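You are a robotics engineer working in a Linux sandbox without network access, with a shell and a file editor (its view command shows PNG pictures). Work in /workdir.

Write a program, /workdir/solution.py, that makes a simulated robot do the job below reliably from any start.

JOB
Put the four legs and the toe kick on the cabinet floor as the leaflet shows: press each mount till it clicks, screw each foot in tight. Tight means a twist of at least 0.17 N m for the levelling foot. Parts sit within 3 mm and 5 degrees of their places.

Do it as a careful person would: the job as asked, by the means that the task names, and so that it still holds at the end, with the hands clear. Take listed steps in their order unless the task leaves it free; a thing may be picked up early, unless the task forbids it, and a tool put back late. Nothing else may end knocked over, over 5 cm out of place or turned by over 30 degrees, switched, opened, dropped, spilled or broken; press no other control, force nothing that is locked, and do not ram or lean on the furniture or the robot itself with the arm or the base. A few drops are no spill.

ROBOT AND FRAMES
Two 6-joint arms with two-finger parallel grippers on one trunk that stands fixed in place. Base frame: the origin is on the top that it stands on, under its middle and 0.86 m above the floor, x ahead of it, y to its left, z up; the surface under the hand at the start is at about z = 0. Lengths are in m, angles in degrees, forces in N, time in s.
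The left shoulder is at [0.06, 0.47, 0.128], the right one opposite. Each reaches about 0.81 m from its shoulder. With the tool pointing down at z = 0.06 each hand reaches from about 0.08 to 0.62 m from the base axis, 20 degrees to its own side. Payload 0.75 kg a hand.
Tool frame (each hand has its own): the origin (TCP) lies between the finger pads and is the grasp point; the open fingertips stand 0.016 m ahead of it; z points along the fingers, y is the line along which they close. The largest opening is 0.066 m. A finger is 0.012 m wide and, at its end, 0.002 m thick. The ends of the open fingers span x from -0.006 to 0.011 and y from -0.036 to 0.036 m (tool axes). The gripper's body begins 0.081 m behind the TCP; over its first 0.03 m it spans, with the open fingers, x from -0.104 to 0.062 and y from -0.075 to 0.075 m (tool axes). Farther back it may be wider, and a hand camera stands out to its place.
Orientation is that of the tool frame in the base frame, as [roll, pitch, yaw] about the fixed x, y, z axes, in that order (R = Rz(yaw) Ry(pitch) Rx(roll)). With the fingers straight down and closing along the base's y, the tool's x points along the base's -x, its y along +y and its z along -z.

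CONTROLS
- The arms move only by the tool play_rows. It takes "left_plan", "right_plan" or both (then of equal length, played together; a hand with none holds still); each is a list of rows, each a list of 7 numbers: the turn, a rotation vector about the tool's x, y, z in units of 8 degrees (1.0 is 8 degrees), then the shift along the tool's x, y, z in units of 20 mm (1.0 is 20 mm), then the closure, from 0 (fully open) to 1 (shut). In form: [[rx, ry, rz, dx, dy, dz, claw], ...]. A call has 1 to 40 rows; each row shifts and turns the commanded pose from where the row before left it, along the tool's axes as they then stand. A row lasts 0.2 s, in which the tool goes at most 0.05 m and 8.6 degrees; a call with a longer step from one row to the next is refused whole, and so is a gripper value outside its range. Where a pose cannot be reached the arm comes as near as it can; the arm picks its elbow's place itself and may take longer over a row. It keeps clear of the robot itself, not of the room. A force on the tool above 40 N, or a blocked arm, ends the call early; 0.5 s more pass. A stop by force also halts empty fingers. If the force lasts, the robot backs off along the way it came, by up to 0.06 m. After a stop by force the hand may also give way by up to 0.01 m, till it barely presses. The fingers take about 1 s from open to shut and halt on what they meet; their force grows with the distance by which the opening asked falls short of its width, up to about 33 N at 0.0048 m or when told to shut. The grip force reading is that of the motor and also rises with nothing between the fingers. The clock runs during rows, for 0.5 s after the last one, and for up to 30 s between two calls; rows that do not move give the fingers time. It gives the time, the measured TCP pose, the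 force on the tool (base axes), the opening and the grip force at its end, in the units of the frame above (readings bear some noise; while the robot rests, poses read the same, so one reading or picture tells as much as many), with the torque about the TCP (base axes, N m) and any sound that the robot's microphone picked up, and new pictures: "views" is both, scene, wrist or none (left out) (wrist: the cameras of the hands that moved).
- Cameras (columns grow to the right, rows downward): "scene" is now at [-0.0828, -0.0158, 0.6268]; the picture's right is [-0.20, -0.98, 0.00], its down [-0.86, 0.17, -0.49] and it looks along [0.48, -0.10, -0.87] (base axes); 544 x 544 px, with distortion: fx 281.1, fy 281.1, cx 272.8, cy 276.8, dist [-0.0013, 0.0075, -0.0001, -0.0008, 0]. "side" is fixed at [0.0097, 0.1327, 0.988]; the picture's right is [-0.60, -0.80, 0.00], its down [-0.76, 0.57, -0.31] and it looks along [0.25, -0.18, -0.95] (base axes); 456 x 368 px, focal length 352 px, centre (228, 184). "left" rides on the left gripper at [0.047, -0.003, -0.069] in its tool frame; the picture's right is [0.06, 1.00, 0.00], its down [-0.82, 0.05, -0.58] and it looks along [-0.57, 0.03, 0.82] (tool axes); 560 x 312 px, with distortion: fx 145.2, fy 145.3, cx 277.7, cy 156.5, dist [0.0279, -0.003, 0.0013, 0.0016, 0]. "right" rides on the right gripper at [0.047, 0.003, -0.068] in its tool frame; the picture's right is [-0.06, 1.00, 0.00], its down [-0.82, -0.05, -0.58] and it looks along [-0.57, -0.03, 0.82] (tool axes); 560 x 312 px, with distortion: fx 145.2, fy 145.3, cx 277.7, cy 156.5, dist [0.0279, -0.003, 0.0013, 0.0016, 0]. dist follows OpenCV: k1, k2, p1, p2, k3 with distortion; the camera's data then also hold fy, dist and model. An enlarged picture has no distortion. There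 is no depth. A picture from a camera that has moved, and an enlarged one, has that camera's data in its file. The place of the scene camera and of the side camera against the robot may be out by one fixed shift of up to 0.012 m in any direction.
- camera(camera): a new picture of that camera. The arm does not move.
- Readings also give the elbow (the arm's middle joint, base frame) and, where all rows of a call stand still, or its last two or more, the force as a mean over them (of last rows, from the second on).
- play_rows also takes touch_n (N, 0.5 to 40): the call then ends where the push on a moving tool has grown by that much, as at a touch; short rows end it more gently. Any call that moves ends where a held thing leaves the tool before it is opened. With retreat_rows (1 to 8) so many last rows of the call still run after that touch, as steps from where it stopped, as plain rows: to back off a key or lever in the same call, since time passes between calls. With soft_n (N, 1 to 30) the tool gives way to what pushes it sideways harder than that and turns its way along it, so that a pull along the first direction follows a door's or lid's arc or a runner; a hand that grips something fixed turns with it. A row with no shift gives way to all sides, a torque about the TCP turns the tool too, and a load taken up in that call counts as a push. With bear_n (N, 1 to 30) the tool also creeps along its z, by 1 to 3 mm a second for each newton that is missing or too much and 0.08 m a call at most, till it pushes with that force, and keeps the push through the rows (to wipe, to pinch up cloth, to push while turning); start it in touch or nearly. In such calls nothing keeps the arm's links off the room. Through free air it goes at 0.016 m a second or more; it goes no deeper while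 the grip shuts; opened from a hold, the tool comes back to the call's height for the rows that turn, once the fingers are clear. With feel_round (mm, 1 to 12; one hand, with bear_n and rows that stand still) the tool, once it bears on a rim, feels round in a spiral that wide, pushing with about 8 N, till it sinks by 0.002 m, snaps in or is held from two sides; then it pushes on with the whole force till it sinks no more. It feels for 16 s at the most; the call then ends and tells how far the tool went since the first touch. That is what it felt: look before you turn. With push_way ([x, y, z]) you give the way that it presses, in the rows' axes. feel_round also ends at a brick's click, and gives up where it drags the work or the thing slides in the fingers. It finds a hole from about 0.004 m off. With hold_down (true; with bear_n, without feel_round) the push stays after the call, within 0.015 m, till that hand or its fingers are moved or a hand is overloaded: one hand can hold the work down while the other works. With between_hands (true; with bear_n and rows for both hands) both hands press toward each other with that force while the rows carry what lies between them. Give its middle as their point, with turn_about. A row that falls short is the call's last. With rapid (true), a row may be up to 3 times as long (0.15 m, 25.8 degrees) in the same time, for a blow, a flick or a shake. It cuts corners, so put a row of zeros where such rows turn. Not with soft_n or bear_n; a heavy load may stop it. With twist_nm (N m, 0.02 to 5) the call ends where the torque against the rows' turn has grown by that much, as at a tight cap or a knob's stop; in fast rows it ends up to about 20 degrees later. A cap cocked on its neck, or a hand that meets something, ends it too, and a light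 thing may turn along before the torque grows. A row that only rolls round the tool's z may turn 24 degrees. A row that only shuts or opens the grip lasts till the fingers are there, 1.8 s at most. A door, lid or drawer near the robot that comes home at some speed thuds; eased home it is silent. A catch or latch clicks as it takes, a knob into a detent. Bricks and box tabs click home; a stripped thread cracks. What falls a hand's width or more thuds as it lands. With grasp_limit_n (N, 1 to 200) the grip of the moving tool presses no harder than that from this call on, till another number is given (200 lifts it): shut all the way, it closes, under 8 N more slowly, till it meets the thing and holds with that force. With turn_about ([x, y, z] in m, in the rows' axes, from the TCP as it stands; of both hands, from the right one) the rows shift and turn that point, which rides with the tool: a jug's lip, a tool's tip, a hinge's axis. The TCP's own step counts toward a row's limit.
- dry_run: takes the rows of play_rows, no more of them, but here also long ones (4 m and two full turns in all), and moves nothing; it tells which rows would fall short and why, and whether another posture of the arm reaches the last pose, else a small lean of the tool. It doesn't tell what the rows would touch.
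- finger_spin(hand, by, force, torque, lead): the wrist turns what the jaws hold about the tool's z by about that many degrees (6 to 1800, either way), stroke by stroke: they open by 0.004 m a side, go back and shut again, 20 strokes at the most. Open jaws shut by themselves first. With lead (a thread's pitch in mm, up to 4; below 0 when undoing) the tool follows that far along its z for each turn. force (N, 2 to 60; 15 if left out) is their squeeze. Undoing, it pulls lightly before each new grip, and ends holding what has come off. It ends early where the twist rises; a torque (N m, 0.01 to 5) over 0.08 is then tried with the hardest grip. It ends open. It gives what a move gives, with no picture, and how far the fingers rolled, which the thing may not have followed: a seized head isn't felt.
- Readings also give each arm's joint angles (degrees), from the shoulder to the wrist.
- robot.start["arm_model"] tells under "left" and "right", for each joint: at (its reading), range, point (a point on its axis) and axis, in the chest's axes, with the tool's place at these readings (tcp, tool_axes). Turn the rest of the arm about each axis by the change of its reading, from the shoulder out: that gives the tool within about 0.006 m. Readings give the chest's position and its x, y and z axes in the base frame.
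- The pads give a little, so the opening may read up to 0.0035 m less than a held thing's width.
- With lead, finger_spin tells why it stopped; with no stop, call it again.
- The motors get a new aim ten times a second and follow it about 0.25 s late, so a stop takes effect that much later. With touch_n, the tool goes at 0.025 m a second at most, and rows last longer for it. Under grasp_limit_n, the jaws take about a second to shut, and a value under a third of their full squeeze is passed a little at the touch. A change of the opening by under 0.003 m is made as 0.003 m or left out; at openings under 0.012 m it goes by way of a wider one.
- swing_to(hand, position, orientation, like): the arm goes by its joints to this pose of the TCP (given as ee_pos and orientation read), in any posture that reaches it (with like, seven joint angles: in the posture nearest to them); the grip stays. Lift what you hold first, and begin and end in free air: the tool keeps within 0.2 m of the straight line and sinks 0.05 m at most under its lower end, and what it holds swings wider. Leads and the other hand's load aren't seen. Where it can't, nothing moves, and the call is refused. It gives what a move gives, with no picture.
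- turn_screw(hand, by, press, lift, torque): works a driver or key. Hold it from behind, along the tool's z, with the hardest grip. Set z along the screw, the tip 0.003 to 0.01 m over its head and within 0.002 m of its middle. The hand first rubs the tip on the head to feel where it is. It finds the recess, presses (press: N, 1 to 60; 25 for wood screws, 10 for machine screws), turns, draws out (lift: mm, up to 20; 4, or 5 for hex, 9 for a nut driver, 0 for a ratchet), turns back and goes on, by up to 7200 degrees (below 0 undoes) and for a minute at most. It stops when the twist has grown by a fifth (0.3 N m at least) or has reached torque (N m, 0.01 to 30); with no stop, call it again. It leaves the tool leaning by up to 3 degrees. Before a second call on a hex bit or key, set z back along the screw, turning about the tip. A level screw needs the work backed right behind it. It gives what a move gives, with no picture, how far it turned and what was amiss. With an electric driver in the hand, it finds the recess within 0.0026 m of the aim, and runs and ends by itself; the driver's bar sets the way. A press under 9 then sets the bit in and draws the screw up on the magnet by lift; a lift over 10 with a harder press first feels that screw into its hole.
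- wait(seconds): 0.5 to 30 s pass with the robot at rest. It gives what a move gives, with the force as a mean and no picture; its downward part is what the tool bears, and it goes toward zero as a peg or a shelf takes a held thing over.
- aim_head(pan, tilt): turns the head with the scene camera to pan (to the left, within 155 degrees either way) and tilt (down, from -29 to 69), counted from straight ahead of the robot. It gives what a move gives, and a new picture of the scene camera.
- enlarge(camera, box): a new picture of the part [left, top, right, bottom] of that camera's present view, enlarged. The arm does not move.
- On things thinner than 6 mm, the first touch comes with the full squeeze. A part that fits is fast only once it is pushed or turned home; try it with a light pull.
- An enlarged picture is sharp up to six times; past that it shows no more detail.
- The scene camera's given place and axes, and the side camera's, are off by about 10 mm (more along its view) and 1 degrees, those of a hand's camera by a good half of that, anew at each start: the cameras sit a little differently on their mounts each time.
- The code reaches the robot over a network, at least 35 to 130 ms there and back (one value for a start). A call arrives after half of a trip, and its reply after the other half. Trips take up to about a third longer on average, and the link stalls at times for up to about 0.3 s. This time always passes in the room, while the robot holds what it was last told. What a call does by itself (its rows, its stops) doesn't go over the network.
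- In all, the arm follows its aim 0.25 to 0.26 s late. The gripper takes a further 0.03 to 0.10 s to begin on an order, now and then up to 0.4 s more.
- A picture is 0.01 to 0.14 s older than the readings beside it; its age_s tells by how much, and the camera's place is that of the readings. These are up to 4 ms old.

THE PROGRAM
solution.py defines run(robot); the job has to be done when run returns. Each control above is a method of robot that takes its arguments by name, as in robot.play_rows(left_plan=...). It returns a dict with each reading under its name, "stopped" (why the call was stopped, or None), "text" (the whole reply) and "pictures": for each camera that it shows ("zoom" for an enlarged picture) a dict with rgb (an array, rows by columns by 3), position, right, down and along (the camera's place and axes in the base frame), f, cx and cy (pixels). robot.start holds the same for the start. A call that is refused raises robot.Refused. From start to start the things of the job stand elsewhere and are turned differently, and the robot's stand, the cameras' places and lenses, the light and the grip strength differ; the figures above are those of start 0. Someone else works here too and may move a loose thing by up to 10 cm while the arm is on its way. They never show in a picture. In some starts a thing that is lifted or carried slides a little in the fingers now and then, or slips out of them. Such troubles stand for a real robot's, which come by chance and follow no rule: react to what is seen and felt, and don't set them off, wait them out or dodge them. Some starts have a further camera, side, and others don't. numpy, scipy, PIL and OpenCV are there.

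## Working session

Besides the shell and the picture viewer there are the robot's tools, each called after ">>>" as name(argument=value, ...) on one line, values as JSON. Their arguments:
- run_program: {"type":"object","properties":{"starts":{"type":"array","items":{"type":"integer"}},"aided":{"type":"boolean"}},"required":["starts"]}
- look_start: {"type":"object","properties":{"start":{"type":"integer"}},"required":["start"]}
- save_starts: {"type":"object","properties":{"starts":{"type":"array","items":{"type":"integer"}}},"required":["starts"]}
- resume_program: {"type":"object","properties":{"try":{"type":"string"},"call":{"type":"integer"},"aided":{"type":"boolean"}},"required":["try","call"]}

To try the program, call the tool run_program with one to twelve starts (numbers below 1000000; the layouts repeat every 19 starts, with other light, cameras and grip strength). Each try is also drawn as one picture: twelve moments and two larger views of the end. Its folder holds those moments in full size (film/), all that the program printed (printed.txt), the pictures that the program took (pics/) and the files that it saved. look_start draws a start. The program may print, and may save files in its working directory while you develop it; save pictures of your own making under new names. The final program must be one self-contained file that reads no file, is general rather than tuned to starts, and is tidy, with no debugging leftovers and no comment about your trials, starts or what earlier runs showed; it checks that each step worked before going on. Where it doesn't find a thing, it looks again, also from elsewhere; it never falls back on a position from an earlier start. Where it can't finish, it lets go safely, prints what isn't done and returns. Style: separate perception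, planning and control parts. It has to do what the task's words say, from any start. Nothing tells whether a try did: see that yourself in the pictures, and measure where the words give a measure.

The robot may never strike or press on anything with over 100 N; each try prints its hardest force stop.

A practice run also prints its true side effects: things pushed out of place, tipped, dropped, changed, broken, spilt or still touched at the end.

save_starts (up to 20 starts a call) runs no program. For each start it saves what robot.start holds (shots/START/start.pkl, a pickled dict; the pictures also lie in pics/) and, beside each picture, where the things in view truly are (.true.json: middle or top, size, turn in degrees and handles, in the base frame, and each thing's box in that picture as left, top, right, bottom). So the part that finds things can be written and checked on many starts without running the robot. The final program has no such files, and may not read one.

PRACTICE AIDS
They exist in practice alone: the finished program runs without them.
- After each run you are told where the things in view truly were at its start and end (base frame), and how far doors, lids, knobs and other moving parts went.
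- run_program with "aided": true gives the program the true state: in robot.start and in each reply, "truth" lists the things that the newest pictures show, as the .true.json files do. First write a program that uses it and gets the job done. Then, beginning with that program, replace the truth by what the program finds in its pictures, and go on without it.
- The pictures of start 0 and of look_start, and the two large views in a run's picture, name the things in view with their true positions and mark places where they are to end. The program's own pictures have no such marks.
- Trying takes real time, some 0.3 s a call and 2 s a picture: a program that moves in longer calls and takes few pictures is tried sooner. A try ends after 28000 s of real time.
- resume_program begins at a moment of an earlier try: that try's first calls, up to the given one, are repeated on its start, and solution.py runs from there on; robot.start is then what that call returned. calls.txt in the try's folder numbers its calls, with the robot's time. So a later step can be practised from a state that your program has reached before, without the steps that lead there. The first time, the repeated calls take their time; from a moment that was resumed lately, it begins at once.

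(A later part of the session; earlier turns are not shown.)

>>> run_program(starts=[200,201,202,203,204,205,206,207,208,209,210,211], aided=false)

```text
start 200: the program ran to its end; ended at 1449 s after 1054 calls; force stops 0; side effects: none; picture: runs/043_start200/film.png
truly, at the start (base frame, m): cabinet floor panel middle [0.273, 0.06, 0.023], turned 90.0 degrees; leg tube middle [0.453, 0.009, 0.054], turned 107.0 degrees; leg tube middle [0.381, -0.137, 0.054], turned 99.0 degrees; leg tube middle [0.431, 0.09, 0.054], turned 158.0 degrees; leg tube middle [0.219, -0.21, 0.054], turned -136.0 degrees; toe kick middle [0.512, 0.06, 0.054], turned -90.0 degrees; leg mount middle [0.19, 0.241, 0.02], turned 97.0 degrees; levelling foot middle [0.469, 0.257, 0.032], turned -90.0 degrees; leg mount middle [0.173, -0.118, 0.026], turned 118.0 degrees; levelling foot middle [0.469, -0.137, 0.032], turned -90.0 degrees; leg mount middle [0.322, 0.343, 0.036], turned 126.0 degrees; levelling foot middle [0.569, 0.312, 0.023], turned -115.0 degrees; leg mount middle [0.307, -0.198, 0.035], turned -90.0 degrees; levelling foot middle [0.523, -0.198, 0.032], turned -90.0 degrees; plinth legs kit board middle [0.385, 0.06, 0.018], turned -90.0 degrees; plinth legs leaflet middle [0.678, 0.052, 0.133], turned -91.0 degrees
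truly, at the end (base frame, m): cabinet floor panel middle [0.273, 0.062, 0.023], turned 90.0 degrees; leg tube middle [0.229, 0.162, 0.078], turned -62.0 degrees; leg tube middle [0.353, -0.038, 0.078], turned -25.0 degrees; leg tube middle [0.354, 0.161, 0.078], turned -31.0 degrees; leg tube middle [0.228, -0.038, 0.078], turned -87.0 degrees; toe kick middle [0.214, 0.061, 0.072], turned 90.0 degrees; leg mount middle [0.354, 0.161, 0.041], turned 126.0 degrees; levelling foot middle [0.354, 0.161, 0.114], turned 75.0 degrees; leg mount middle [0.353, -0.039, 0.041], turned -167.0 degrees; levelling foot middle [0.353, -0.038, 0.114], turned 155.0 degrees; leg mount middle [0.229, 0.162, 0.041], turned 88.0 degrees; levelling foot middle [0.229, 0.162, 0.114], turned -68.0 degrees; leg mount middle [0.228, -0.038, 0.041], turned -83.0 degrees; levelling foot middle [0.228, -0.038, 0.114], turned 34.0 degrees; bored cabinet door middle [0.375, 0.65, 0.01], turned -90.0 degrees
mount: done
tube: done
toe kick: done
foot: done

start 201: the program ran to its end; ended at 1203 s after 917 calls; force stops 0; side effects: none; picture: runs/043_start201/film.png
truly, at the start (base frame, m): cabinet floor panel middle [0.291, 0.06, 0.023], turned -90.0 degrees; leg tube middle [0.297, 0.234, 0.054], turned -9.0 degrees; leg tube middle [0.364, -0.138, 0.054], turned -1.0 degrees; leg tube middle [0.342, 0.32, 0.054], turned -77.0 degrees; leg tube middle [0.402, -0.204, 0.054], turned -52.0 degrees; toe kick middle [0.462, 0.06, 0.054], turned -90.0 degrees; leg mount middle [0.171, 0.257, 0.034], turned -13.0 degrees; levelling foot middle [0.419, 0.257, 0.032], turned -90.0 degrees; leg mount middle [0.203, -0.137, 0.035], turned -90.0 degrees; levelling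 foot middle [0.419, -0.137, 0.032], turned -90.0 degrees; leg mount middle [0.257, 0.318, 0.035], turned -90.0 degrees; levelling foot middle [0.473, 0.318, 0.032], turned -90.0 degrees; leg mount middle [0.191, -0.257, 0.024], turned -153.0 degrees; levelling foot middle [0.473, -0.198, 0.032], turned -90.0 degrees; plinth legs kit board middle [0.335, 0.06, 0.018], turned -90.0 degrees; plinth legs leaflet middle [0.621, 0.054, 0.133], turned -90.0 degrees
truly, at the end (base frame, m): cabinet floor panel middle [0.291, 0.061, 0.023], turned -90.0 degrees; leg tube middle [0.336, 0.162, 0.078], turned -4.0 degrees; leg tube middle [0.335, -0.039, 0.078], turned 141.0 degrees; leg tube middle [0.211, 0.161, 0.078], turned -106.0 degrees; leg tube middle [0.211, -0.038, 0.078], turned -8.0 degrees; toe kick middle [0.35, 0.061, 0.072], turned -90.0 degrees; leg mount middle [0.211, 0.162, 0.041], turned -12.0 degrees; levelling foot middle [0.21, 0.161, 0.114], turned -126.0 degrees; leg mount middle [0.21, -0.038, 0.041], turned -90.0 degrees; levelling foot middle [0.212, -0.038, 0.115], turned -62.0 degrees; leg mount middle [0.336, 0.161, 0.041], turned -122.0 degrees; levelling foot middle [0.336, 0.162, 0.114], turned 173.0 degrees; leg mount middle [0.335, -0.039, 0.041], turned -60.0 degrees; levelling foot middle [0.335, -0.039, 0.114], turned 122.0 degrees; bored cabinet door middle [0.325, 0.65, 0.01], turned -90.0 degrees; cup hinge middle [0.57, 0.435, 0.022], turned -94.0 degrees
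mount: done
tube: done
toe kick: done
foot: done

start 202: the program ran to its end; ended at 1350 s after 981 calls; force stops 0; side effects: none; picture: runs/043_start202/film.png
truly, at the start (base frame, m): cabinet floor panel middle [0.287, 0.015, 0.023], turned -91.0 degrees; leg tube middle [0.485, 0.195, 0.054], turned 31.0 degrees; leg tube middle [0.233, -0.18, 0.054], turned 44.0 degrees; leg tube middle [0.35, 0.263, 0.054], turned -147.0 degrees; leg tube middle [0.497, -0.184, 0.054], turned 99.0 degrees; toe kick middle [0.458, 0.013, 0.054], turned -91.0 degrees; leg mount middle [0.146, 0.26, 0.02], turned -117.0 degrees; levelling foot middle [0.417, 0.21, 0.032], turned -91.0 degrees; leg mount middle [0.161, -0.236, 0.034], turned 94.0 degrees; levelling foot middle [0.413, -0.184, 0.032], turned -91.0 degrees; leg mount middle [0.279, 0.221, 0.034], turned -24.0 degrees; levelling foot middle [0.471, 0.271, 0.032], turned -91.0 degrees; leg mount middle [0.25, -0.243, 0.035], turned -91.0 degrees; levelling foot middle [0.512, -0.252, 0.022], turned -87.0 degrees; plinth legs kit board middle [0.331, 0.014, 0.018], turned -91.0 degrees; plinth legs leaflet middle [0.633, 0.04, 0.133], turned -90.0 degrees
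truly, at the end (base frame, m): cabinet floor panel middle [0.288, 0.016, 0.023], turned -91.0 degrees; leg tube middle [0.335, 0.115, 0.078], turned 82.0 degrees; leg tube middle [0.206, -0.083, 0.078], turned -178.0 degrees; leg tube middle [0.21, 0.117, 0.078], turned -94.0 degrees; leg tube middle [0.331, -0.085, 0.078], turned 169.0 degrees; toe kick middle [0.348, 0.015, 0.072], turned -91.0 degrees; leg mount middle [0.335, 0.115, 0.041], turned -82.0 degrees; levelling foot middle [0.335, 0.115, 0.114], turned -88.0 degrees; leg mount middle [0.206, -0.083, 0.041], turned 79.0 degrees; levelling foot middle [0.206, -0.083, 0.114], turned 65.0 degrees; leg mount middle [0.21, 0.117, 0.041], turned -51.0 degrees; levelling foot middle [0.21, 0.117, 0.114], turned -50.0 degrees; leg mount middle [0.331, -0.085, 0.041], turned -104.0 degrees; levelling foot middle [0.331, -0.085, 0.114], turned -75.0 degrees; bored cabinet door middle [0.325, 0.6, 0.01], turned -90.0 degrees; cup hinge middle [0.567, 0.458, 0.022], turned -92.0 degrees
mount: done
tube: done
toe kick: done
foot: done

start 203: the program ran to its end; ended at 1283 s after 947 calls; force stops 0; side effects: none; picture: runs/043_start203/film.png
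truly, at the start (base frame, m): cabinet floor panel middle [0.291, 0.01, 0.023], turned -90.0 degrees; leg tube middle [0.361, 0.198, 0.054], turned -88.0 degrees; leg tube middle [0.357, -0.193, 0.054], turned -73.0 degrees; leg tube middle [0.4, 0.273, 0.054], turned -108.0 degrees; leg tube middle [0.119, -0.254, 0.015], turned 95.0 degrees; toe kick middle [0.459, 0.019, 0.054], turned 89.0 degrees; leg mount middle [0.184, 0.327, 0.025], turned 138.0 degrees; levelling foot middle [0.419, 0.207, 0.032], turned -90.0 degrees; leg mount middle [0.236, -0.208, 0.035], turned 58.0 degrees; levelling foot middle [0.419, -0.187, 0.032], turned -90.0 degrees; leg mount middle [0.284, 0.292, 0.036], turned 99.0 degrees; levelling foot middle [0.494, 0.213, 0.03], turned -75.0 degrees; leg mount middle [0.362, -0.261, 0.034], turned -79.0 degrees; levelling foot middle [0.441, -0.271, 0.031], turned 19.0 degrees; plinth legs kit board middle [0.335, 0.01, 0.018], turned -90.0 degrees; cup hinge middle [0.57, 0.385, 0.022], turned -95.0 degrees
truly, at the end (base frame, m): cabinet floor panel middle [0.29, 0.01, 0.023], turned -90.0 degrees; leg tube middle [0.335, 0.11, 0.078], turned -123.0 degrees; leg tube middle [0.21, -0.09, 0.078], turned 93.0 degrees; leg tube middle [0.211, 0.11, 0.078], turned -61.0 degrees; leg tube middle [0.335, -0.09, 0.078], turned 158.0 degrees; toe kick middle [0.349, 0.01, 0.072], turned -91.0 degrees; leg mount middle [0.336, 0.11, 0.041], turned 73.0 degrees; levelling foot middle [0.211, 0.11, 0.114], turned -29.0 degrees; leg mount middle [0.21, -0.09, 0.041], turned 68.0 degrees; levelling foot middle [0.335, -0.09, 0.114], turned -87.0 degrees; leg mount middle [0.211, 0.11, 0.041], turned 59.0 degrees; levelling foot middle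 [0.335, 0.11, 0.114], turned -69.0 degrees; leg mount middle [0.335, -0.09, 0.041], turned -75.0 degrees; levelling foot middle [0.21, -0.09, 0.114], turned -163.0 degrees; bored cabinet door middle [0.325, 0.6, 0.01], turned -90.0 degrees; cup hinge middle [0.567, 0.458, 0.022], turned -92.0 degrees
mount: done
tube: done
toe kick: done
foot: done

start 204: the program ran to its end; ended at 1177 s after 946 calls; force stops 0; side effects: none; picture: runs/043_start204/film.png
truly, at the start (base frame, m): cabinet floor panel middle [0.295, 0.009, 0.023], turned -90.0 degrees; leg tube middle [0.355, 0.209, 0.054], turned 173.0 degrees; leg tube middle [0.347, -0.264, 0.054], turned 147.0 degrees; leg tube middle [0.355, 0.282, 0.054], turned -138.0 degrees; leg tube middle [0.407, -0.249, 0.054], turned -160.0 degrees; toe kick middle [0.467, 0.007, 0.054], turned -90.0 degrees; leg mount middle [0.155, 0.236, 0.026], turned 137.0 degrees; levelling foot middle [0.425, 0.205, 0.032], turned -90.0 degrees; leg mount middle [0.206, -0.188, 0.035], turned -90.0 degrees; levelling foot middle [0.422, -0.189, 0.032], turned -90.0 degrees; leg mount middle [0.263, 0.267, 0.035], turned -90.0 degrees; levelling foot middle [0.479, 0.265, 0.032], turned -90.0 degrees; leg mount middle [0.302, -0.19, 0.034], turned -135.0 degrees; levelling foot middle [0.503, -0.265, 0.031], turned 95.0 degrees; plinth legs kit board middle [0.339, 0.008, 0.018], turned -90.0 degrees; plinth legs leaflet middle [0.635, 0.01, 0.133], turned -90.0 degrees
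truly, at the end (base frame, m): cabinet floor panel middle [0.296, 0.009, 0.023], turned -90.0 degrees; leg tube middle [0.342, 0.109, 0.078], turned -100.0 degrees; leg tube middle [0.215, -0.09, 0.078], turned -134.0 degrees; leg tube middle [0.217, 0.11, 0.078], turned 29.0 degrees; leg tube middle [0.34, -0.091, 0.078], turned 138.0 degrees; toe kick middle [0.356, 0.009, 0.072], turned -91.0 degrees; leg mount middle [0.342, 0.109, 0.041], turned -149.0 degrees; levelling foot middle [0.217, 0.11, 0.114], turned 79.0 degrees; leg mount middle [0.34, -0.091, 0.041], turned -147.0 degrees; levelling foot middle [0.34, -0.091, 0.114], turned -152.0 degrees; leg mount middle [0.217, 0.11, 0.041], turned -131.0 degrees; levelling foot middle [0.342, 0.109, 0.114], turned -57.0 degrees; leg mount middle [0.215, -0.09, 0.041], turned -131.0 degrees; levelling foot middle [0.215, -0.09, 0.114], turned -171.0 degrees; bored cabinet door middle [0.325, 0.6, 0.01], turned -90.0 degrees; cup hinge middle [0.567, 0.458, 0.022], turned -92.0 degrees
mount: done
tube: done
toe kick: done
foot: done

start 205: the program ran to its end; ended at 1369 s after 1016 calls; force stops 0; side effects: none; picture: runs/043_start205/film.png
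truly, at the start (base frame, m): cabinet floor panel middle [0.291, -0.04, 0.023], turned -90.0 degrees; leg tube middle [0.287, 0.152, 0.054], turned 133.0 degrees; leg tube middle [0.486, -0.239, 0.054], turned -74.0 degrees; leg tube middle [0.365, 0.218, 0.054], turned -90.0 degrees; leg tube middle [0.318, -0.313, 0.054], turned -117.0 degrees; toe kick middle [0.462, -0.04, 0.054], turned -90.0 degrees; leg mount middle [0.146, 0.192, 0.02], turned -155.0 degrees; levelling foot middle [0.419, 0.157, 0.032], turned -90.0 degrees; leg mount middle [0.18, -0.281, 0.034], turned -178.0 degrees; levelling foot middle [0.419, -0.237, 0.032], turned -90.0 degrees; leg mount middle [0.276, 0.295, 0.02], turned -69.0 degrees; levelling foot middle [0.519, 0.215, 0.023], turned 145.0 degrees; leg mount middle [0.257, -0.298, 0.035], turned -90.0 degrees; levelling foot middle [0.491, -0.324, 0.033], turned -30.0 degrees; plinth legs kit board middle [0.335, -0.04, 0.018], turned -90.0 degrees; plinth legs leaflet middle [0.635, -0.04, 0.133], turned -90.0 degrees
truly, at the end (base frame, m): cabinet floor panel middle [0.288, -0.041, 0.023], turned -91.0 degrees; leg tube middle [0.334, 0.058, 0.078], turned -56.0 degrees; leg tube middle [0.331, -0.142, 0.078], turned -15.0 degrees; leg tube middle [0.209, 0.06, 0.078], turned 37.0 degrees; leg tube middle [0.206, -0.14, 0.078], turned 37.0 degrees; toe kick middle [0.348, -0.043, 0.072], turned -91.0 degrees; leg mount middle [0.209, 0.06, 0.041], turned -173.0 degrees; levelling foot middle [0.209, 0.06, 0.114], turned 26.0 degrees; leg mount middle [0.206, -0.14, 0.041], turned 173.0 degrees; levelling foot middle [0.206, -0.14, 0.114], turned 49.0 degrees; leg mount middle [0.334, 0.059, 0.041], turned -53.0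 degrees; levelling foot middle [0.334, 0.058, 0.114], turned -111.0 degrees; leg mount middle [0.331, -0.141, 0.041], turned -83.0 degrees; levelling foot middle [0.331, -0.142, 0.114], turned 38.0 degrees; bored cabinet door middle [0.325, 0.55, 0.01], turned -90.0 degrees; cup hinge middle [0.567, 0.408, 0.022], turned -92.0 degrees
mount: done
tube: done
toe kick: done
foot: done

start 206: the program ran to its end; ended at 1175 s after 920 calls; force stops 0; side effects: none; picture: runs/043_start206/film.png
truly, at the start (base frame, m): cabinet floor panel middle [0.323, 0.04, 0.023], turned -91.0 degrees; leg tube middle [0.513, 0.247, 0.054], turned -102.0 degrees; leg tube middle [0.375, -0.141, 0.054], turned -123.0 degrees; leg tube middle [0.201, 0.236, 0.054], turned 160.0 degrees; leg tube middle [0.408, -0.216, 0.054], turned -169.0 degrees; toe kick middle [0.495, 0.037, 0.054], turned -91.0 degrees; leg mount middle [0.274, 0.263, 0.035], turned 147.0 degrees; levelling foot middle [0.454, 0.235, 0.032], turned -91.0 degrees; leg mount middle [0.232, -0.156, 0.035], turned -91.0 degrees; levelling foot middle [0.448, -0.159, 0.032], turned -91.0 degrees; leg mount middle [0.22, 0.36, 0.024], turned -172.0 degrees; levelling foot middle [0.465, 0.309, 0.03], turned -85.0 degrees; leg mount middle [0.329, -0.22, 0.034], turned 99.0 degrees; levelling foot middle [0.515, -0.189, 0.031], turned 2.0 degrees; plinth legs kit board middle [0.367, 0.039, 0.018], turned -91.0 degrees; plinth legs leaflet middle [0.668, 0.08, 0.133], turned -87.0 degrees
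truly, at the end (base frame, m): cabinet floor panel middle [0.324, 0.04, 0.023], turned -91.0 degrees; leg tube middle [0.371, 0.139, 0.078], turned -61.0 degrees; leg tube middle [0.367, -0.061, 0.078], turned 177.0 degrees; leg tube middle [0.247, 0.141, 0.078], turned 154.0 degrees; leg tube middle [0.242, -0.058, 0.078], turned 34.0 degrees; toe kick middle [0.384, 0.038, 0.072], turned -91.0 degrees; leg mount middle [0.246, 0.142, 0.041], turned 129.0 degrees; levelling foot middle [0.247, 0.14, 0.115], turned -142.0 degrees; leg mount middle [0.242, -0.058, 0.041], turned -97.0 degrees; levelling foot middle [0.367, -0.061, 0.114], turned -148.0 degrees; leg mount middle [0.371, 0.139, 0.041], turned 157.0 degrees; levelling foot middle [0.371, 0.139, 0.114], turned -43.0 degrees; leg mount middle [0.367, -0.061, 0.041], turned 99.0 degrees; levelling foot middle [0.242, -0.058, 0.114], turned -154.0 degrees; bored cabinet door middle [0.375, 0.65, 0.01], turned -90.0 degrees
mount: done
tube: done
toe kick: done
foot: done

start 207: the program ran to its end; ended at 1351 s after 1000 calls; force stops 0; side effects: none; picture: runs/043_start207/film.png
truly, at the start (base frame, m): cabinet floor panel middle [0.341, -0.09, 0.023], turned -90.0 degrees; leg tube middle [0.349, 0.096, 0.054], turned 56.0 degrees; leg tube middle [0.396, -0.291, 0.054], turned 105.0 degrees; leg tube middle [0.529, 0.117, 0.054], turned 114.0 degrees; leg tube middle [0.415, -0.348, 0.054], turned -90.0 degrees; toe kick middle [0.512, -0.09, 0.054], turned -90.0 degrees; leg mount middle [0.253, 0.107, 0.035], turned -90.0 degrees; levelling foot middle [0.469, 0.107, 0.032], turned -90.0 degrees; leg mount middle [0.2, -0.296, 0.027], turned 44.0 degrees; levelling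 foot middle [0.469, -0.287, 0.032], turned -90.0 degrees; leg mount middle [0.321, 0.193, 0.036], turned -173.0 degrees; levelling foot middle [0.48, 0.19, 0.03], turned -84.0 degrees; leg mount middle [0.32, -0.319, 0.034], turned 67.0 degrees; levelling foot middle [0.552, -0.354, 0.031], turned 128.0 degrees; plinth legs kit board middle [0.385, -0.09, 0.018], turned -90.0 degrees; plinth legs leaflet middle [0.671, -0.075, 0.133], turned -90.0 degrees
truly, at the end (base frame, m): cabinet floor panel middle [0.312, -0.056, 0.023], turned -89.0 degrees; leg tube middle [0.231, 0.043, 0.078], turned -72.0 degrees; leg tube middle [0.358, -0.156, 0.078], turned 44.0 degrees; leg tube middle [0.356, 0.044, 0.078], turned 84.0 degrees; leg tube middle [0.233, -0.157, 0.078], turned 29.0 degrees; toe kick middle [0.371, -0.056, 0.072], turned -89.0 degrees; leg mount middle [0.231, 0.043, 0.04], turned -97.0 degrees; levelling foot middle [0.356, 0.044, 0.114], turned -104.0 degrees; leg mount middle [0.358, -0.156, 0.04], turned -59.0 degrees; levelling foot middle [0.358, -0.156, 0.114], turned -163.0 degrees; leg mount middle [0.356, 0.044, 0.04], turned 172.0 degrees; levelling foot middle [0.231, 0.043, 0.114], turned 129.0 degrees; leg mount middle [0.233, -0.157, 0.04], turned 73.0 degrees; levelling foot middle [0.233, -0.157, 0.114], turned -116.0 degrees; bored cabinet door middle [0.375, 0.5, 0.01], turned -90.0 degrees
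mount: done
tube: done
toe kick: done
foot: done

start 208: the program ran to its end; ended at 1477 s after 1064 calls; force stops 0; side effects: none; picture: runs/043_start208/film.png
truly, at the start (base frame, m): cabinet floor panel middle [0.338, 0.07, 0.023], turned -89.0 degrees; leg tube middle [0.348, 0.297, 0.054], turned 174.0 degrees; leg tube middle [0.361, -0.127, 0.054], turned -89.0 degrees; leg tube middle [0.398, 0.337, 0.054], turned 86.0 degrees; leg tube middle [0.385, -0.178, 0.054], turned 123.0 degrees; toe kick middle [0.51, 0.073, 0.054], turned -89.0 degrees; leg mount middle [0.247, 0.265, 0.035], turned -89.0 degrees; levelling foot middle [0.463, 0.269, 0.032], turned -89.0 degrees; leg mount middle [0.183, -0.118, 0.025], turned 50.0 degrees; levelling foot middle [0.538, -0.114, 0.03], turned 101.0 degrees; leg mount middle [0.267, 0.349, 0.036], turned -97.0 degrees; levelling foot middle [0.512, 0.357, 0.033], turned -81.0 degrees; leg mount middle [0.308, -0.189, 0.035], turned -89.0 degrees; levelling foot middle [0.524, -0.185, 0.032], turned -89.0 degrees; plinth legs kit board middle [0.382, 0.071, 0.018], turned -89.0 degrees; plinth legs leaflet middle [0.683, 0.038, 0.133], turned -89.0 degrees
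truly, at the end (base frame, m): cabinet floor panel middle [0.325, 0.055, 0.023], turned -84.0 degrees; leg tube middle [0.36, 0.159, 0.078], turned -36.0 degrees; leg tube middle [0.38, -0.039, 0.078], turned -45.0 degrees; leg tube middle [0.236, 0.147, 0.078], turned 89.0 degrees; leg tube middle [0.256, -0.052, 0.078], turned -110.0 degrees; toe kick middle [0.385, 0.062, 0.072], turned -84.0 degrees; leg mount middle [0.36, 0.159, 0.041], turned -86.0 degrees; levelling foot middle [0.36, 0.159, 0.114], turned 65.0 degrees; leg mount middle [0.38, -0.04, 0.041], turned -70.0 degrees; levelling foot middle [0.38, -0.039, 0.114], turned 155.0 degrees; leg mount middle [0.236, 0.147, 0.041], turned -138.0 degrees; levelling foot middle [0.236, 0.147, 0.114], turned -91.0 degrees; leg mount middle [0.256, -0.052, 0.041], turned -83.0 degrees; levelling foot middle [0.256, -0.052, 0.114], turned 52.0 degrees; bored cabinet door middle [0.375, 0.65, 0.01], turned -90.0 degrees
mount: done
tube: done
toe kick: done
foot: done

start 209: the program ran to its end; ended at 1242 s after 967 calls; force stops 0; side effects: none; picture: runs/043_start209/film.png
truly, at the start (base frame, m): cabinet floor panel middle [0.291, -0.09, 0.023], turned -90.0 degrees; leg tube middle [0.36, 0.101, 0.054], turned 120.0 degrees; leg tube middle [0.28, -0.284, 0.054], turned -117.0 degrees; leg tube middle [0.258, 0.117, 0.054], turned -136.0 degrees; leg tube middle [0.341, -0.283, 0.054], turned -33.0 degrees; toe kick middle [0.462, -0.09, 0.054], turned -90.0 degrees; leg mount middle [0.15, 0.121, 0.027], turned -136.0 degrees; levelling foot middle [0.419, 0.107, 0.032], turned -90.0 degrees; leg mount middle [0.203, -0.287, 0.035], turned -90.0 degrees; levelling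 foot middle [0.419, -0.287, 0.032], turned -90.0 degrees; leg mount middle [0.277, 0.193, 0.036], turned -88.0 degrees; levelling foot middle [0.409, 0.187, 0.03], turned 35.0 degrees; leg mount middle [0.205, -0.364, 0.034], turned 117.0 degrees; levelling foot middle [0.473, -0.348, 0.032], turned -90.0 degrees; plinth legs kit board middle [0.335, -0.09, 0.018], turned -90.0 degrees; plinth legs leaflet middle [0.623, -0.094, 0.133], turned -92.0 degrees
truly, at the end (base frame, m): cabinet floor panel middle [0.292, -0.091, 0.023], turned -91.0 degrees; leg tube middle [0.338, 0.008, 0.078], turned 126.0 degrees; leg tube middle [0.211, -0.19, 0.078], turned -112.0 degrees; leg tube middle [0.213, 0.01, 0.078], turned 13.0 degrees; leg tube middle [0.336, -0.192, 0.078], turned -27.0 degrees; toe kick middle [0.351, -0.092, 0.072], turned -91.0 degrees; leg mount middle [0.338, 0.008, 0.041], turned -88.0 degrees; levelling foot middle [0.213, 0.01, 0.114], turned 47.0 degrees; leg mount middle [0.211, -0.19, 0.041], turned -97.0 degrees; levelling foot middle [0.336, -0.192, 0.114], turned -88.0 degrees; leg mount middle [0.213, 0.01, 0.041], turned -129.0 degrees; levelling foot middle [0.338, 0.008, 0.114], turned 38.0 degrees; leg mount middle [0.336, -0.192, 0.041], turned 97.0 degrees; levelling foot middle [0.211, -0.19, 0.114], turned -62.0 degrees; bored cabinet door middle [0.325, 0.5, 0.01], turned -90.0 degrees; cup hinge middle [0.567, 0.358, 0.022], turned -92.0 degrees
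mount: done
tube: done
toe kick: done
foot: done

start 210: the program ran to its end; ended at 1212 s after 941 calls; force stops 0; side effects: none; picture: runs/043_start210/film.png
truly, at the start (base frame, m): cabinet floor panel middle [0.238, -0.03, 0.023], turned -180.0 degrees; leg tube middle [0.356, 0.156, 0.054], turned -106.0 degrees; leg tube middle [0.504, -0.267, 0.054], turned -150.0 degrees; leg tube middle [0.351, 0.232, 0.054], turned 145.0 degrees; leg tube middle [0.365, -0.298, 0.054], turned -90.0 degrees; toe kick middle [0.463, -0.04, 0.054], turned -90.0 degrees; leg mount middle [0.181, 0.202, 0.034], turned -2.0 degrees; levelling foot middle [0.419, 0.157, 0.032], turned -90.0 degrees; leg mount middle [0.149, -0.267, 0.02], turned -155.0 degrees; levelling foot middle [0.419, -0.237, 0.032], turned -90.0 degrees; leg mount middle [0.257, 0.218, 0.035], turned -90.0 degrees; levelling foot middle [0.473, 0.218, 0.032], turned -90.0 degrees; leg mount middle [0.257, -0.298, 0.035], turned -90.0 degrees; levelling foot middle [0.435, -0.314, 0.031], turned -96.0 degrees; plinth legs kit board middle [0.335, -0.04, 0.018], turned -90.0 degrees; plinth legs leaflet middle [0.635, -0.04, 0.133], turned -90.0 degrees
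truly, at the end (base frame, m): cabinet floor panel middle [0.282, -0.032, 0.023], turned -179.0 degrees; leg tube middle [0.381, 0.05, 0.078], turned 91.0 degrees; leg tube middle [0.383, -0.075, 0.078], turned 170.0 degrees; leg tube middle [0.181, 0.046, 0.078], turned -3.0 degrees; leg tube middle [0.183, -0.079, 0.078], turned -157.0 degrees; toe kick middle [0.283, -0.091, 0.072], turned -179.0 degrees; leg mount middle [0.381, 0.05, 0.04], turned -6.0 degrees; levelling foot middle [0.181, 0.046, 0.114], turned 114.0 degrees; leg mount middle [0.383, -0.075, 0.04], turned -168.0 degrees; levelling foot middle [0.183, -0.079, 0.114], turned -112.0 degrees; leg mount middle [0.181, 0.046, 0.04], turned -124.0 degrees; levelling foot middle [0.381, 0.05, 0.114], turned 89.0 degrees; leg mount middle [0.183, -0.079, 0.04], turned -75.0 degrees; levelling foot middle [0.383, -0.075, 0.114], turned 119.0 degrees; bored cabinet door middle [0.325, 0.55, 0.01], turned -90.0 degrees; cup hinge middle [0.567, 0.408, 0.022], turned -92.0 degrees
mount: done
tube: done
toe kick: done
foot: done

start 211: the program ran to its end; ended at 1287 s after 1003 calls; force stops 0; side effects: none; picture: runs/043_start211/film.png
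truly, at the start (base frame, m): cabinet floor panel middle [0.341, -0.04, 0.023], turned -90.0 degrees; leg tube middle [0.386, 0.158, 0.054], turned 119.0 degrees; leg tube middle [0.361, -0.237, 0.054], turned -90.0 degrees; leg tube middle [0.38, 0.222, 0.054], turned -171.0 degrees; leg tube middle [0.443, -0.303, 0.054], turned -66.0 degrees; toe kick middle [0.512, -0.04, 0.054], turned -90.0 degrees; leg mount middle [0.197, 0.159, 0.02], turned 99.0 degrees; levelling foot middle [0.3, 0.187, 0.03], turned -105.0 degrees; leg mount middle [0.221, -0.286, 0.034], turned -142.0 degrees; levelling foot middle [0.469, -0.237, 0.032], turned -90.0 degrees; leg mount middle [0.294, 0.279, 0.024], turned -168.0 degrees; levelling foot middle [0.523, 0.218, 0.032], turned -90.0 degrees; leg mount middle [0.361, -0.307, 0.034], turned -60.0 degrees; levelling foot middle [0.523, -0.298, 0.032], turned -90.0 degrees; plinth legs kit board middle [0.385, -0.04, 0.018], turned -90.0 degrees; plinth legs leaflet middle [0.679, -0.001, 0.133], turned -91.0 degrees
truly, at the end (base frame, m): cabinet floor panel middle [0.341, -0.039, 0.023], turned -90.0 degrees; leg tube middle [0.386, 0.061, 0.078], turned 71.0 degrees; leg tube middle [0.26, -0.139, 0.078], turned 169.0 degrees; leg tube middle [0.261, 0.061, 0.078], turned 150.0 degrees; leg tube middle [0.385, -0.14, 0.078], turned 88.0 degrees; toe kick middle [0.4, -0.039, 0.072], turned -90.0 degrees; leg mount middle [0.261, 0.061, 0.041], turned 136.0 degrees; levelling foot middle [0.261, 0.061, 0.114], turned -123.0 degrees; leg mount middle [0.26, -0.139, 0.041], turned -156.0 degrees; levelling foot middle [0.26, -0.139, 0.114], turned -177.0 degrees; leg mount middle [0.386, 0.061, 0.041], turned 88.0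 degrees; levelling foot middle [0.386, 0.061, 0.114], turned 149.0 degrees; leg mount middle [0.385, -0.139, 0.041], turned -68.0 degrees; levelling foot middle [0.385, -0.14, 0.114], turned 110.0 degrees; bored cabinet door middle [0.375, 0.55, 0.01], turned -90.0 degrees
mount: done
tube: done
toe kick: done
foot: done
```

```bash
cd /workdir; cp solution.py solution_043.py; cat final.py; python final.py 042 | cut -c1-220; cat footlog.py
```

```text
# final.py RUN... : errors of the parts in the panel's frame from the last truth of an aided run
import devrun,glob,sys,numpy as np
from devrun import *
def errors(T):
    p=[t for t in T if 'panel' in t['name']][0]; out=[]
    best=None
    for turn in (0,180):
      for s in (1,):
        P=frame(rot_z(rad(p['yaw']+turn)),np.array(p['centre'])+[0,0,.009]); H=apply(P,PANEL.HOLES)
        e=sum(min(norm(H[:,:2]-t['centre'][:2],axis=1)) for t in T if 'mount' in t['name'])
        if best is None or e<best[0]: best=e,H
    H=best[1]; M=[t for t in T if 'mount' in t['name']]
    for k in range(4):
        m=min(M,key=lambda t:norm(H[k,:2]-t['centre'][:2])); s='h%d'%k
        for name,z in (('mount',.041),('tube',.078),('foot',.114)):
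            L=[t for t in T if name in t['name']]
            t=min(L,key=lambda t:norm(H[k,:2]-t['centre'][:2])) if L else None
            if t: s+=' %.0f/%.0f/%d°'%(1000*norm(np.array(t['centre'][:2])-(H[k,:2] if name=='mount' else m['centre'][:2])),1000*(t['centre'][2]-z),t['tilt'])
        out.append(s)
    k=[t for t in T if 'kick' in t['name']]
    if k: out.append('kick z%.0f %d° dyaw %d'%(1000*(k[0]['centre'][2]-.072),k[0]['tilt'],(k[0]['yaw']-p['yaw']+90)%180-90))
    return ' | '.join(out)
if __name__=='__main__':
  for run in sys.argv[1:]:
    f=sorted(glob.glob('runs/%s/ov/*survey.pkl'%run))[-1]; print(run,f[-15:-11],errors(load(f)['truth']))
# per foot: rel yaw (foot - tube) history, deg to go = (drop-in rel - rel) with sign
import devrun,glob,sys,numpy as np
from devrun import *
for run in sys.argv[1:]:
  H={}
  for f in sorted(glob.glob('runs/%s/ov/*_foot.pkl'%run)):
    D=load(f); T=D['truth']
    if not T or D['who']!='at_placed': continue
    for t in T:
        if 'foot' in t['name'] and .11<t['centre'][2]<.126 and norm(np.array(t['centre'][:2])-D['pose'][:2,3])<.03:
            y=[u['yaw'] for u in T if 'tube' in u['name'] and norm(np.array(u['centre'][:2])-t['centre'][:2])<.02]
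            key=min([k for k in H if norm(np.array(k)-t['centre'][:2])<.04],default=tuple(t['centre'][:2]))
            if y: H.setdefault(key,[]).append((int(f[-13:-9]),(t['yaw']-y[0])%360,t['centre'][2]*1000,D['pose'][2,3]*1000,y[0]))
  for k,h in H.items():
    r0=h[0][1]; out=[]
    for n,r,z,zs,y in h:
        a=(r-r0+180)%360-180; a+=360*round(((z-114)*120-a)/360); s='%d(%.1f)'%(a,zs-114)
        if not out or out[-1].split('(')[0]!=s.split('(')[0] or 1: out.append(s)
    print(run[4:],h[0][0],'to go:',' '.join(out[1:]))Traceback (most recent call last):
  File "/workdir/final.py", line 25, in <module>
    f=sorted(glob.glob('runs/%s/ov/*survey.pkl'%run))[-1]; print(run,f[-15:-11],errors(load(f)['truth']))
      ~~~~~~~~~~~~~~~~~~~~~~~~~~~~~~~~~~~~~~~~~~~~~~~^^^^
IndexError: list index out of range
```

View /workdir/runs/043_start206/film.png

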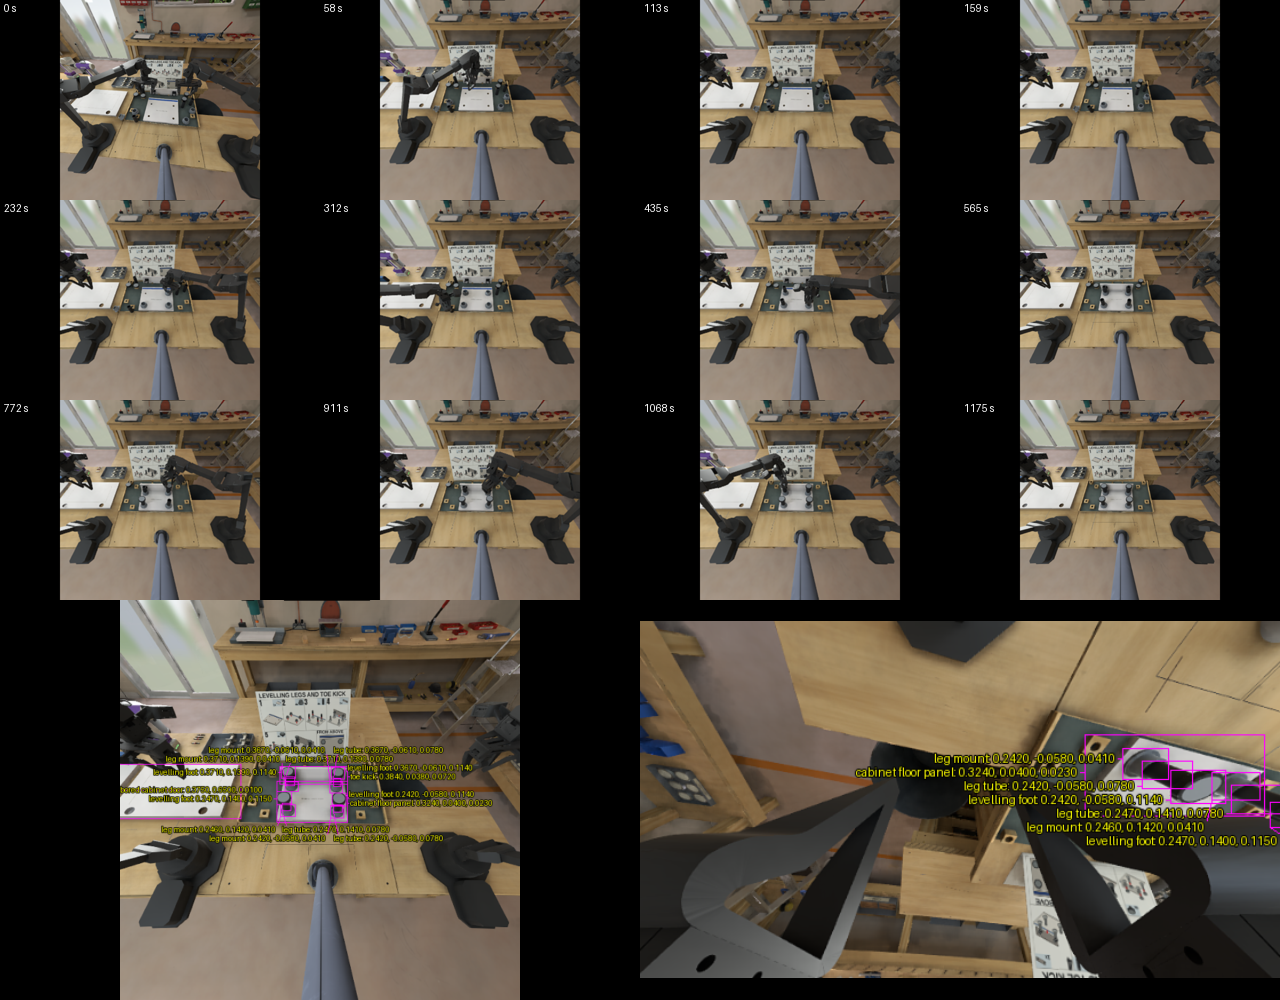

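```bash
cd /workdir && export OMP_NUM_THREADS=1; R=$(cd runs; ls -d 042_* | grep -v start48); python final.py $R | cut -c1-220; python footlog.py $R | awk '{printf "%s %s ...", $1,$2; for(i=NF-3;i<=NF;i++) printf " %s",$i; print ""}' | column -c 200; grep -c " straighten" runs/042*/log.txt | tr '\n' ' '
```

```text
042_start104 1246 h0 1/-1/0° 0/0/1° 1/0/1° | h1 1/-1/0° 0/0/0° 0/0/0° | h2 0/-1/0° 0/0/0° 0/0/0° | h3 0/-1/0° 0/0/0° 0/0/0° | kick z0 0° dyaw 0
042_start110 0914 h0 0/0/0° 0/0/0° 0/0/0° | h1 0/0/0° 1/0/0° 1/0/0° | h2 0/0/0° 1/0/0° 1/0/0° | h3 0/0/0° 1/0/1° 1/1/1° | kick z0 0° dyaw 0
042_start41 0937 h0 1/0/0° 0/0/0° 0/0/0° | h1 1/0/0° 0/0/0° 0/0/0° | h2 0/0/0° 0/0/0° 0/0/0° | h3 1/0/0° 0/0/0° 0/0/0° | kick z0 0° dyaw 0
042_start50 0952 h0 1/0/0° 0/0/0° 0/0/0° | h1 1/0/0° 0/0/0° 0/0/0° | h2 0/0/0° 0/0/0° 0/0/0° | h3 1/0/0° 0/0/0° 0/0/0° | kick z0 0° dyaw 0
042_start51 1025 h0 0/0/0° 1/0/0° 1/0/0° | h1 0/0/0° 0/0/0° 0/0/0° | h2 0/0/0° 0/0/0° 0/0/0° | h3 0/0/0° 0/0/0° 0/0/0° | kick z0 0° dyaw 0
042_start55 1052 h0 1/-1/0° 0/0/0° 0/0/0° | h1 0/-1/0° 0/0/0° 0/0/0° | h2 1/-1/0° 0/0/0° 0/0/0° | h3 1/-1/0° 0/0/0° 0/0/0° | kick z0 0° dyaw -1
042_start58 0940 h0 0/-1/0° 0/0/1° 1/1/1° | h1 1/-1/0° 0/0/0° 0/0/0° | h2 1/-1/0° 0/0/0° 0/0/0° | h3 1/-1/0° 0/0/0° 0/0/0° | kick z0 0° dyaw 0
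042_start61 0912 h0 0/0/0° 0/0/0° 0/0/0° | h1 0/0/0° 0/0/0° 0/0/0° | h2 0/0/0° 0/0/0° 0/0/0° | h3 0/0/0° 0/0/0° 0/0/0° | kick z0 0° dyaw 0
042_start63 0971 h0 1/0/0° 0/0/0° 0/0/0° | h1 1/0/0° 0/0/0° 0/0/0° | h2 1/0/0° 1/0/0° 1/0/0° | h3 1/0/0° 1/1/2° 2/1/2° | kick z0 0° dyaw 0
042_start75 1079 h0 1/0/0° 0/0/0° 0/0/0° | h1 1/0/0° 1/0/0° 1/0/0° | h2 0/0/0° 0/0/0° 0/0/0° | h3 1/0/0° 0/0/0° 0/0/0° | kick z0 0° dyaw 0
042_start94 1024 h0 1/0/0° 0/0/0° 0/0/0° | h1 1/0/0° 1/0/0° 1/0/0° | h2 1/0/0° 1/0/0° 1/0/0° | h3 1/0/0° 0/0/0° 0/0/0° | kick z0 0° dyaw 0
runs/042_start104/log.txt:2 runs/042_start110/log.txt:0 runs/042_start41/log.txt:0 runs/042_start48/log.txt:0 runs/042_start50/log.txt:0 runs/042_start51/log.txt:0 runs/042_start55/log.txt:0 runs/042_start58/log.txt:0 runs/042_start61/log.txt:0 runs/042_start63/log.txt:0 runs/042_start75/log.txt:0 runs/042_start94/log.txt:0 bash: column: command not found
```

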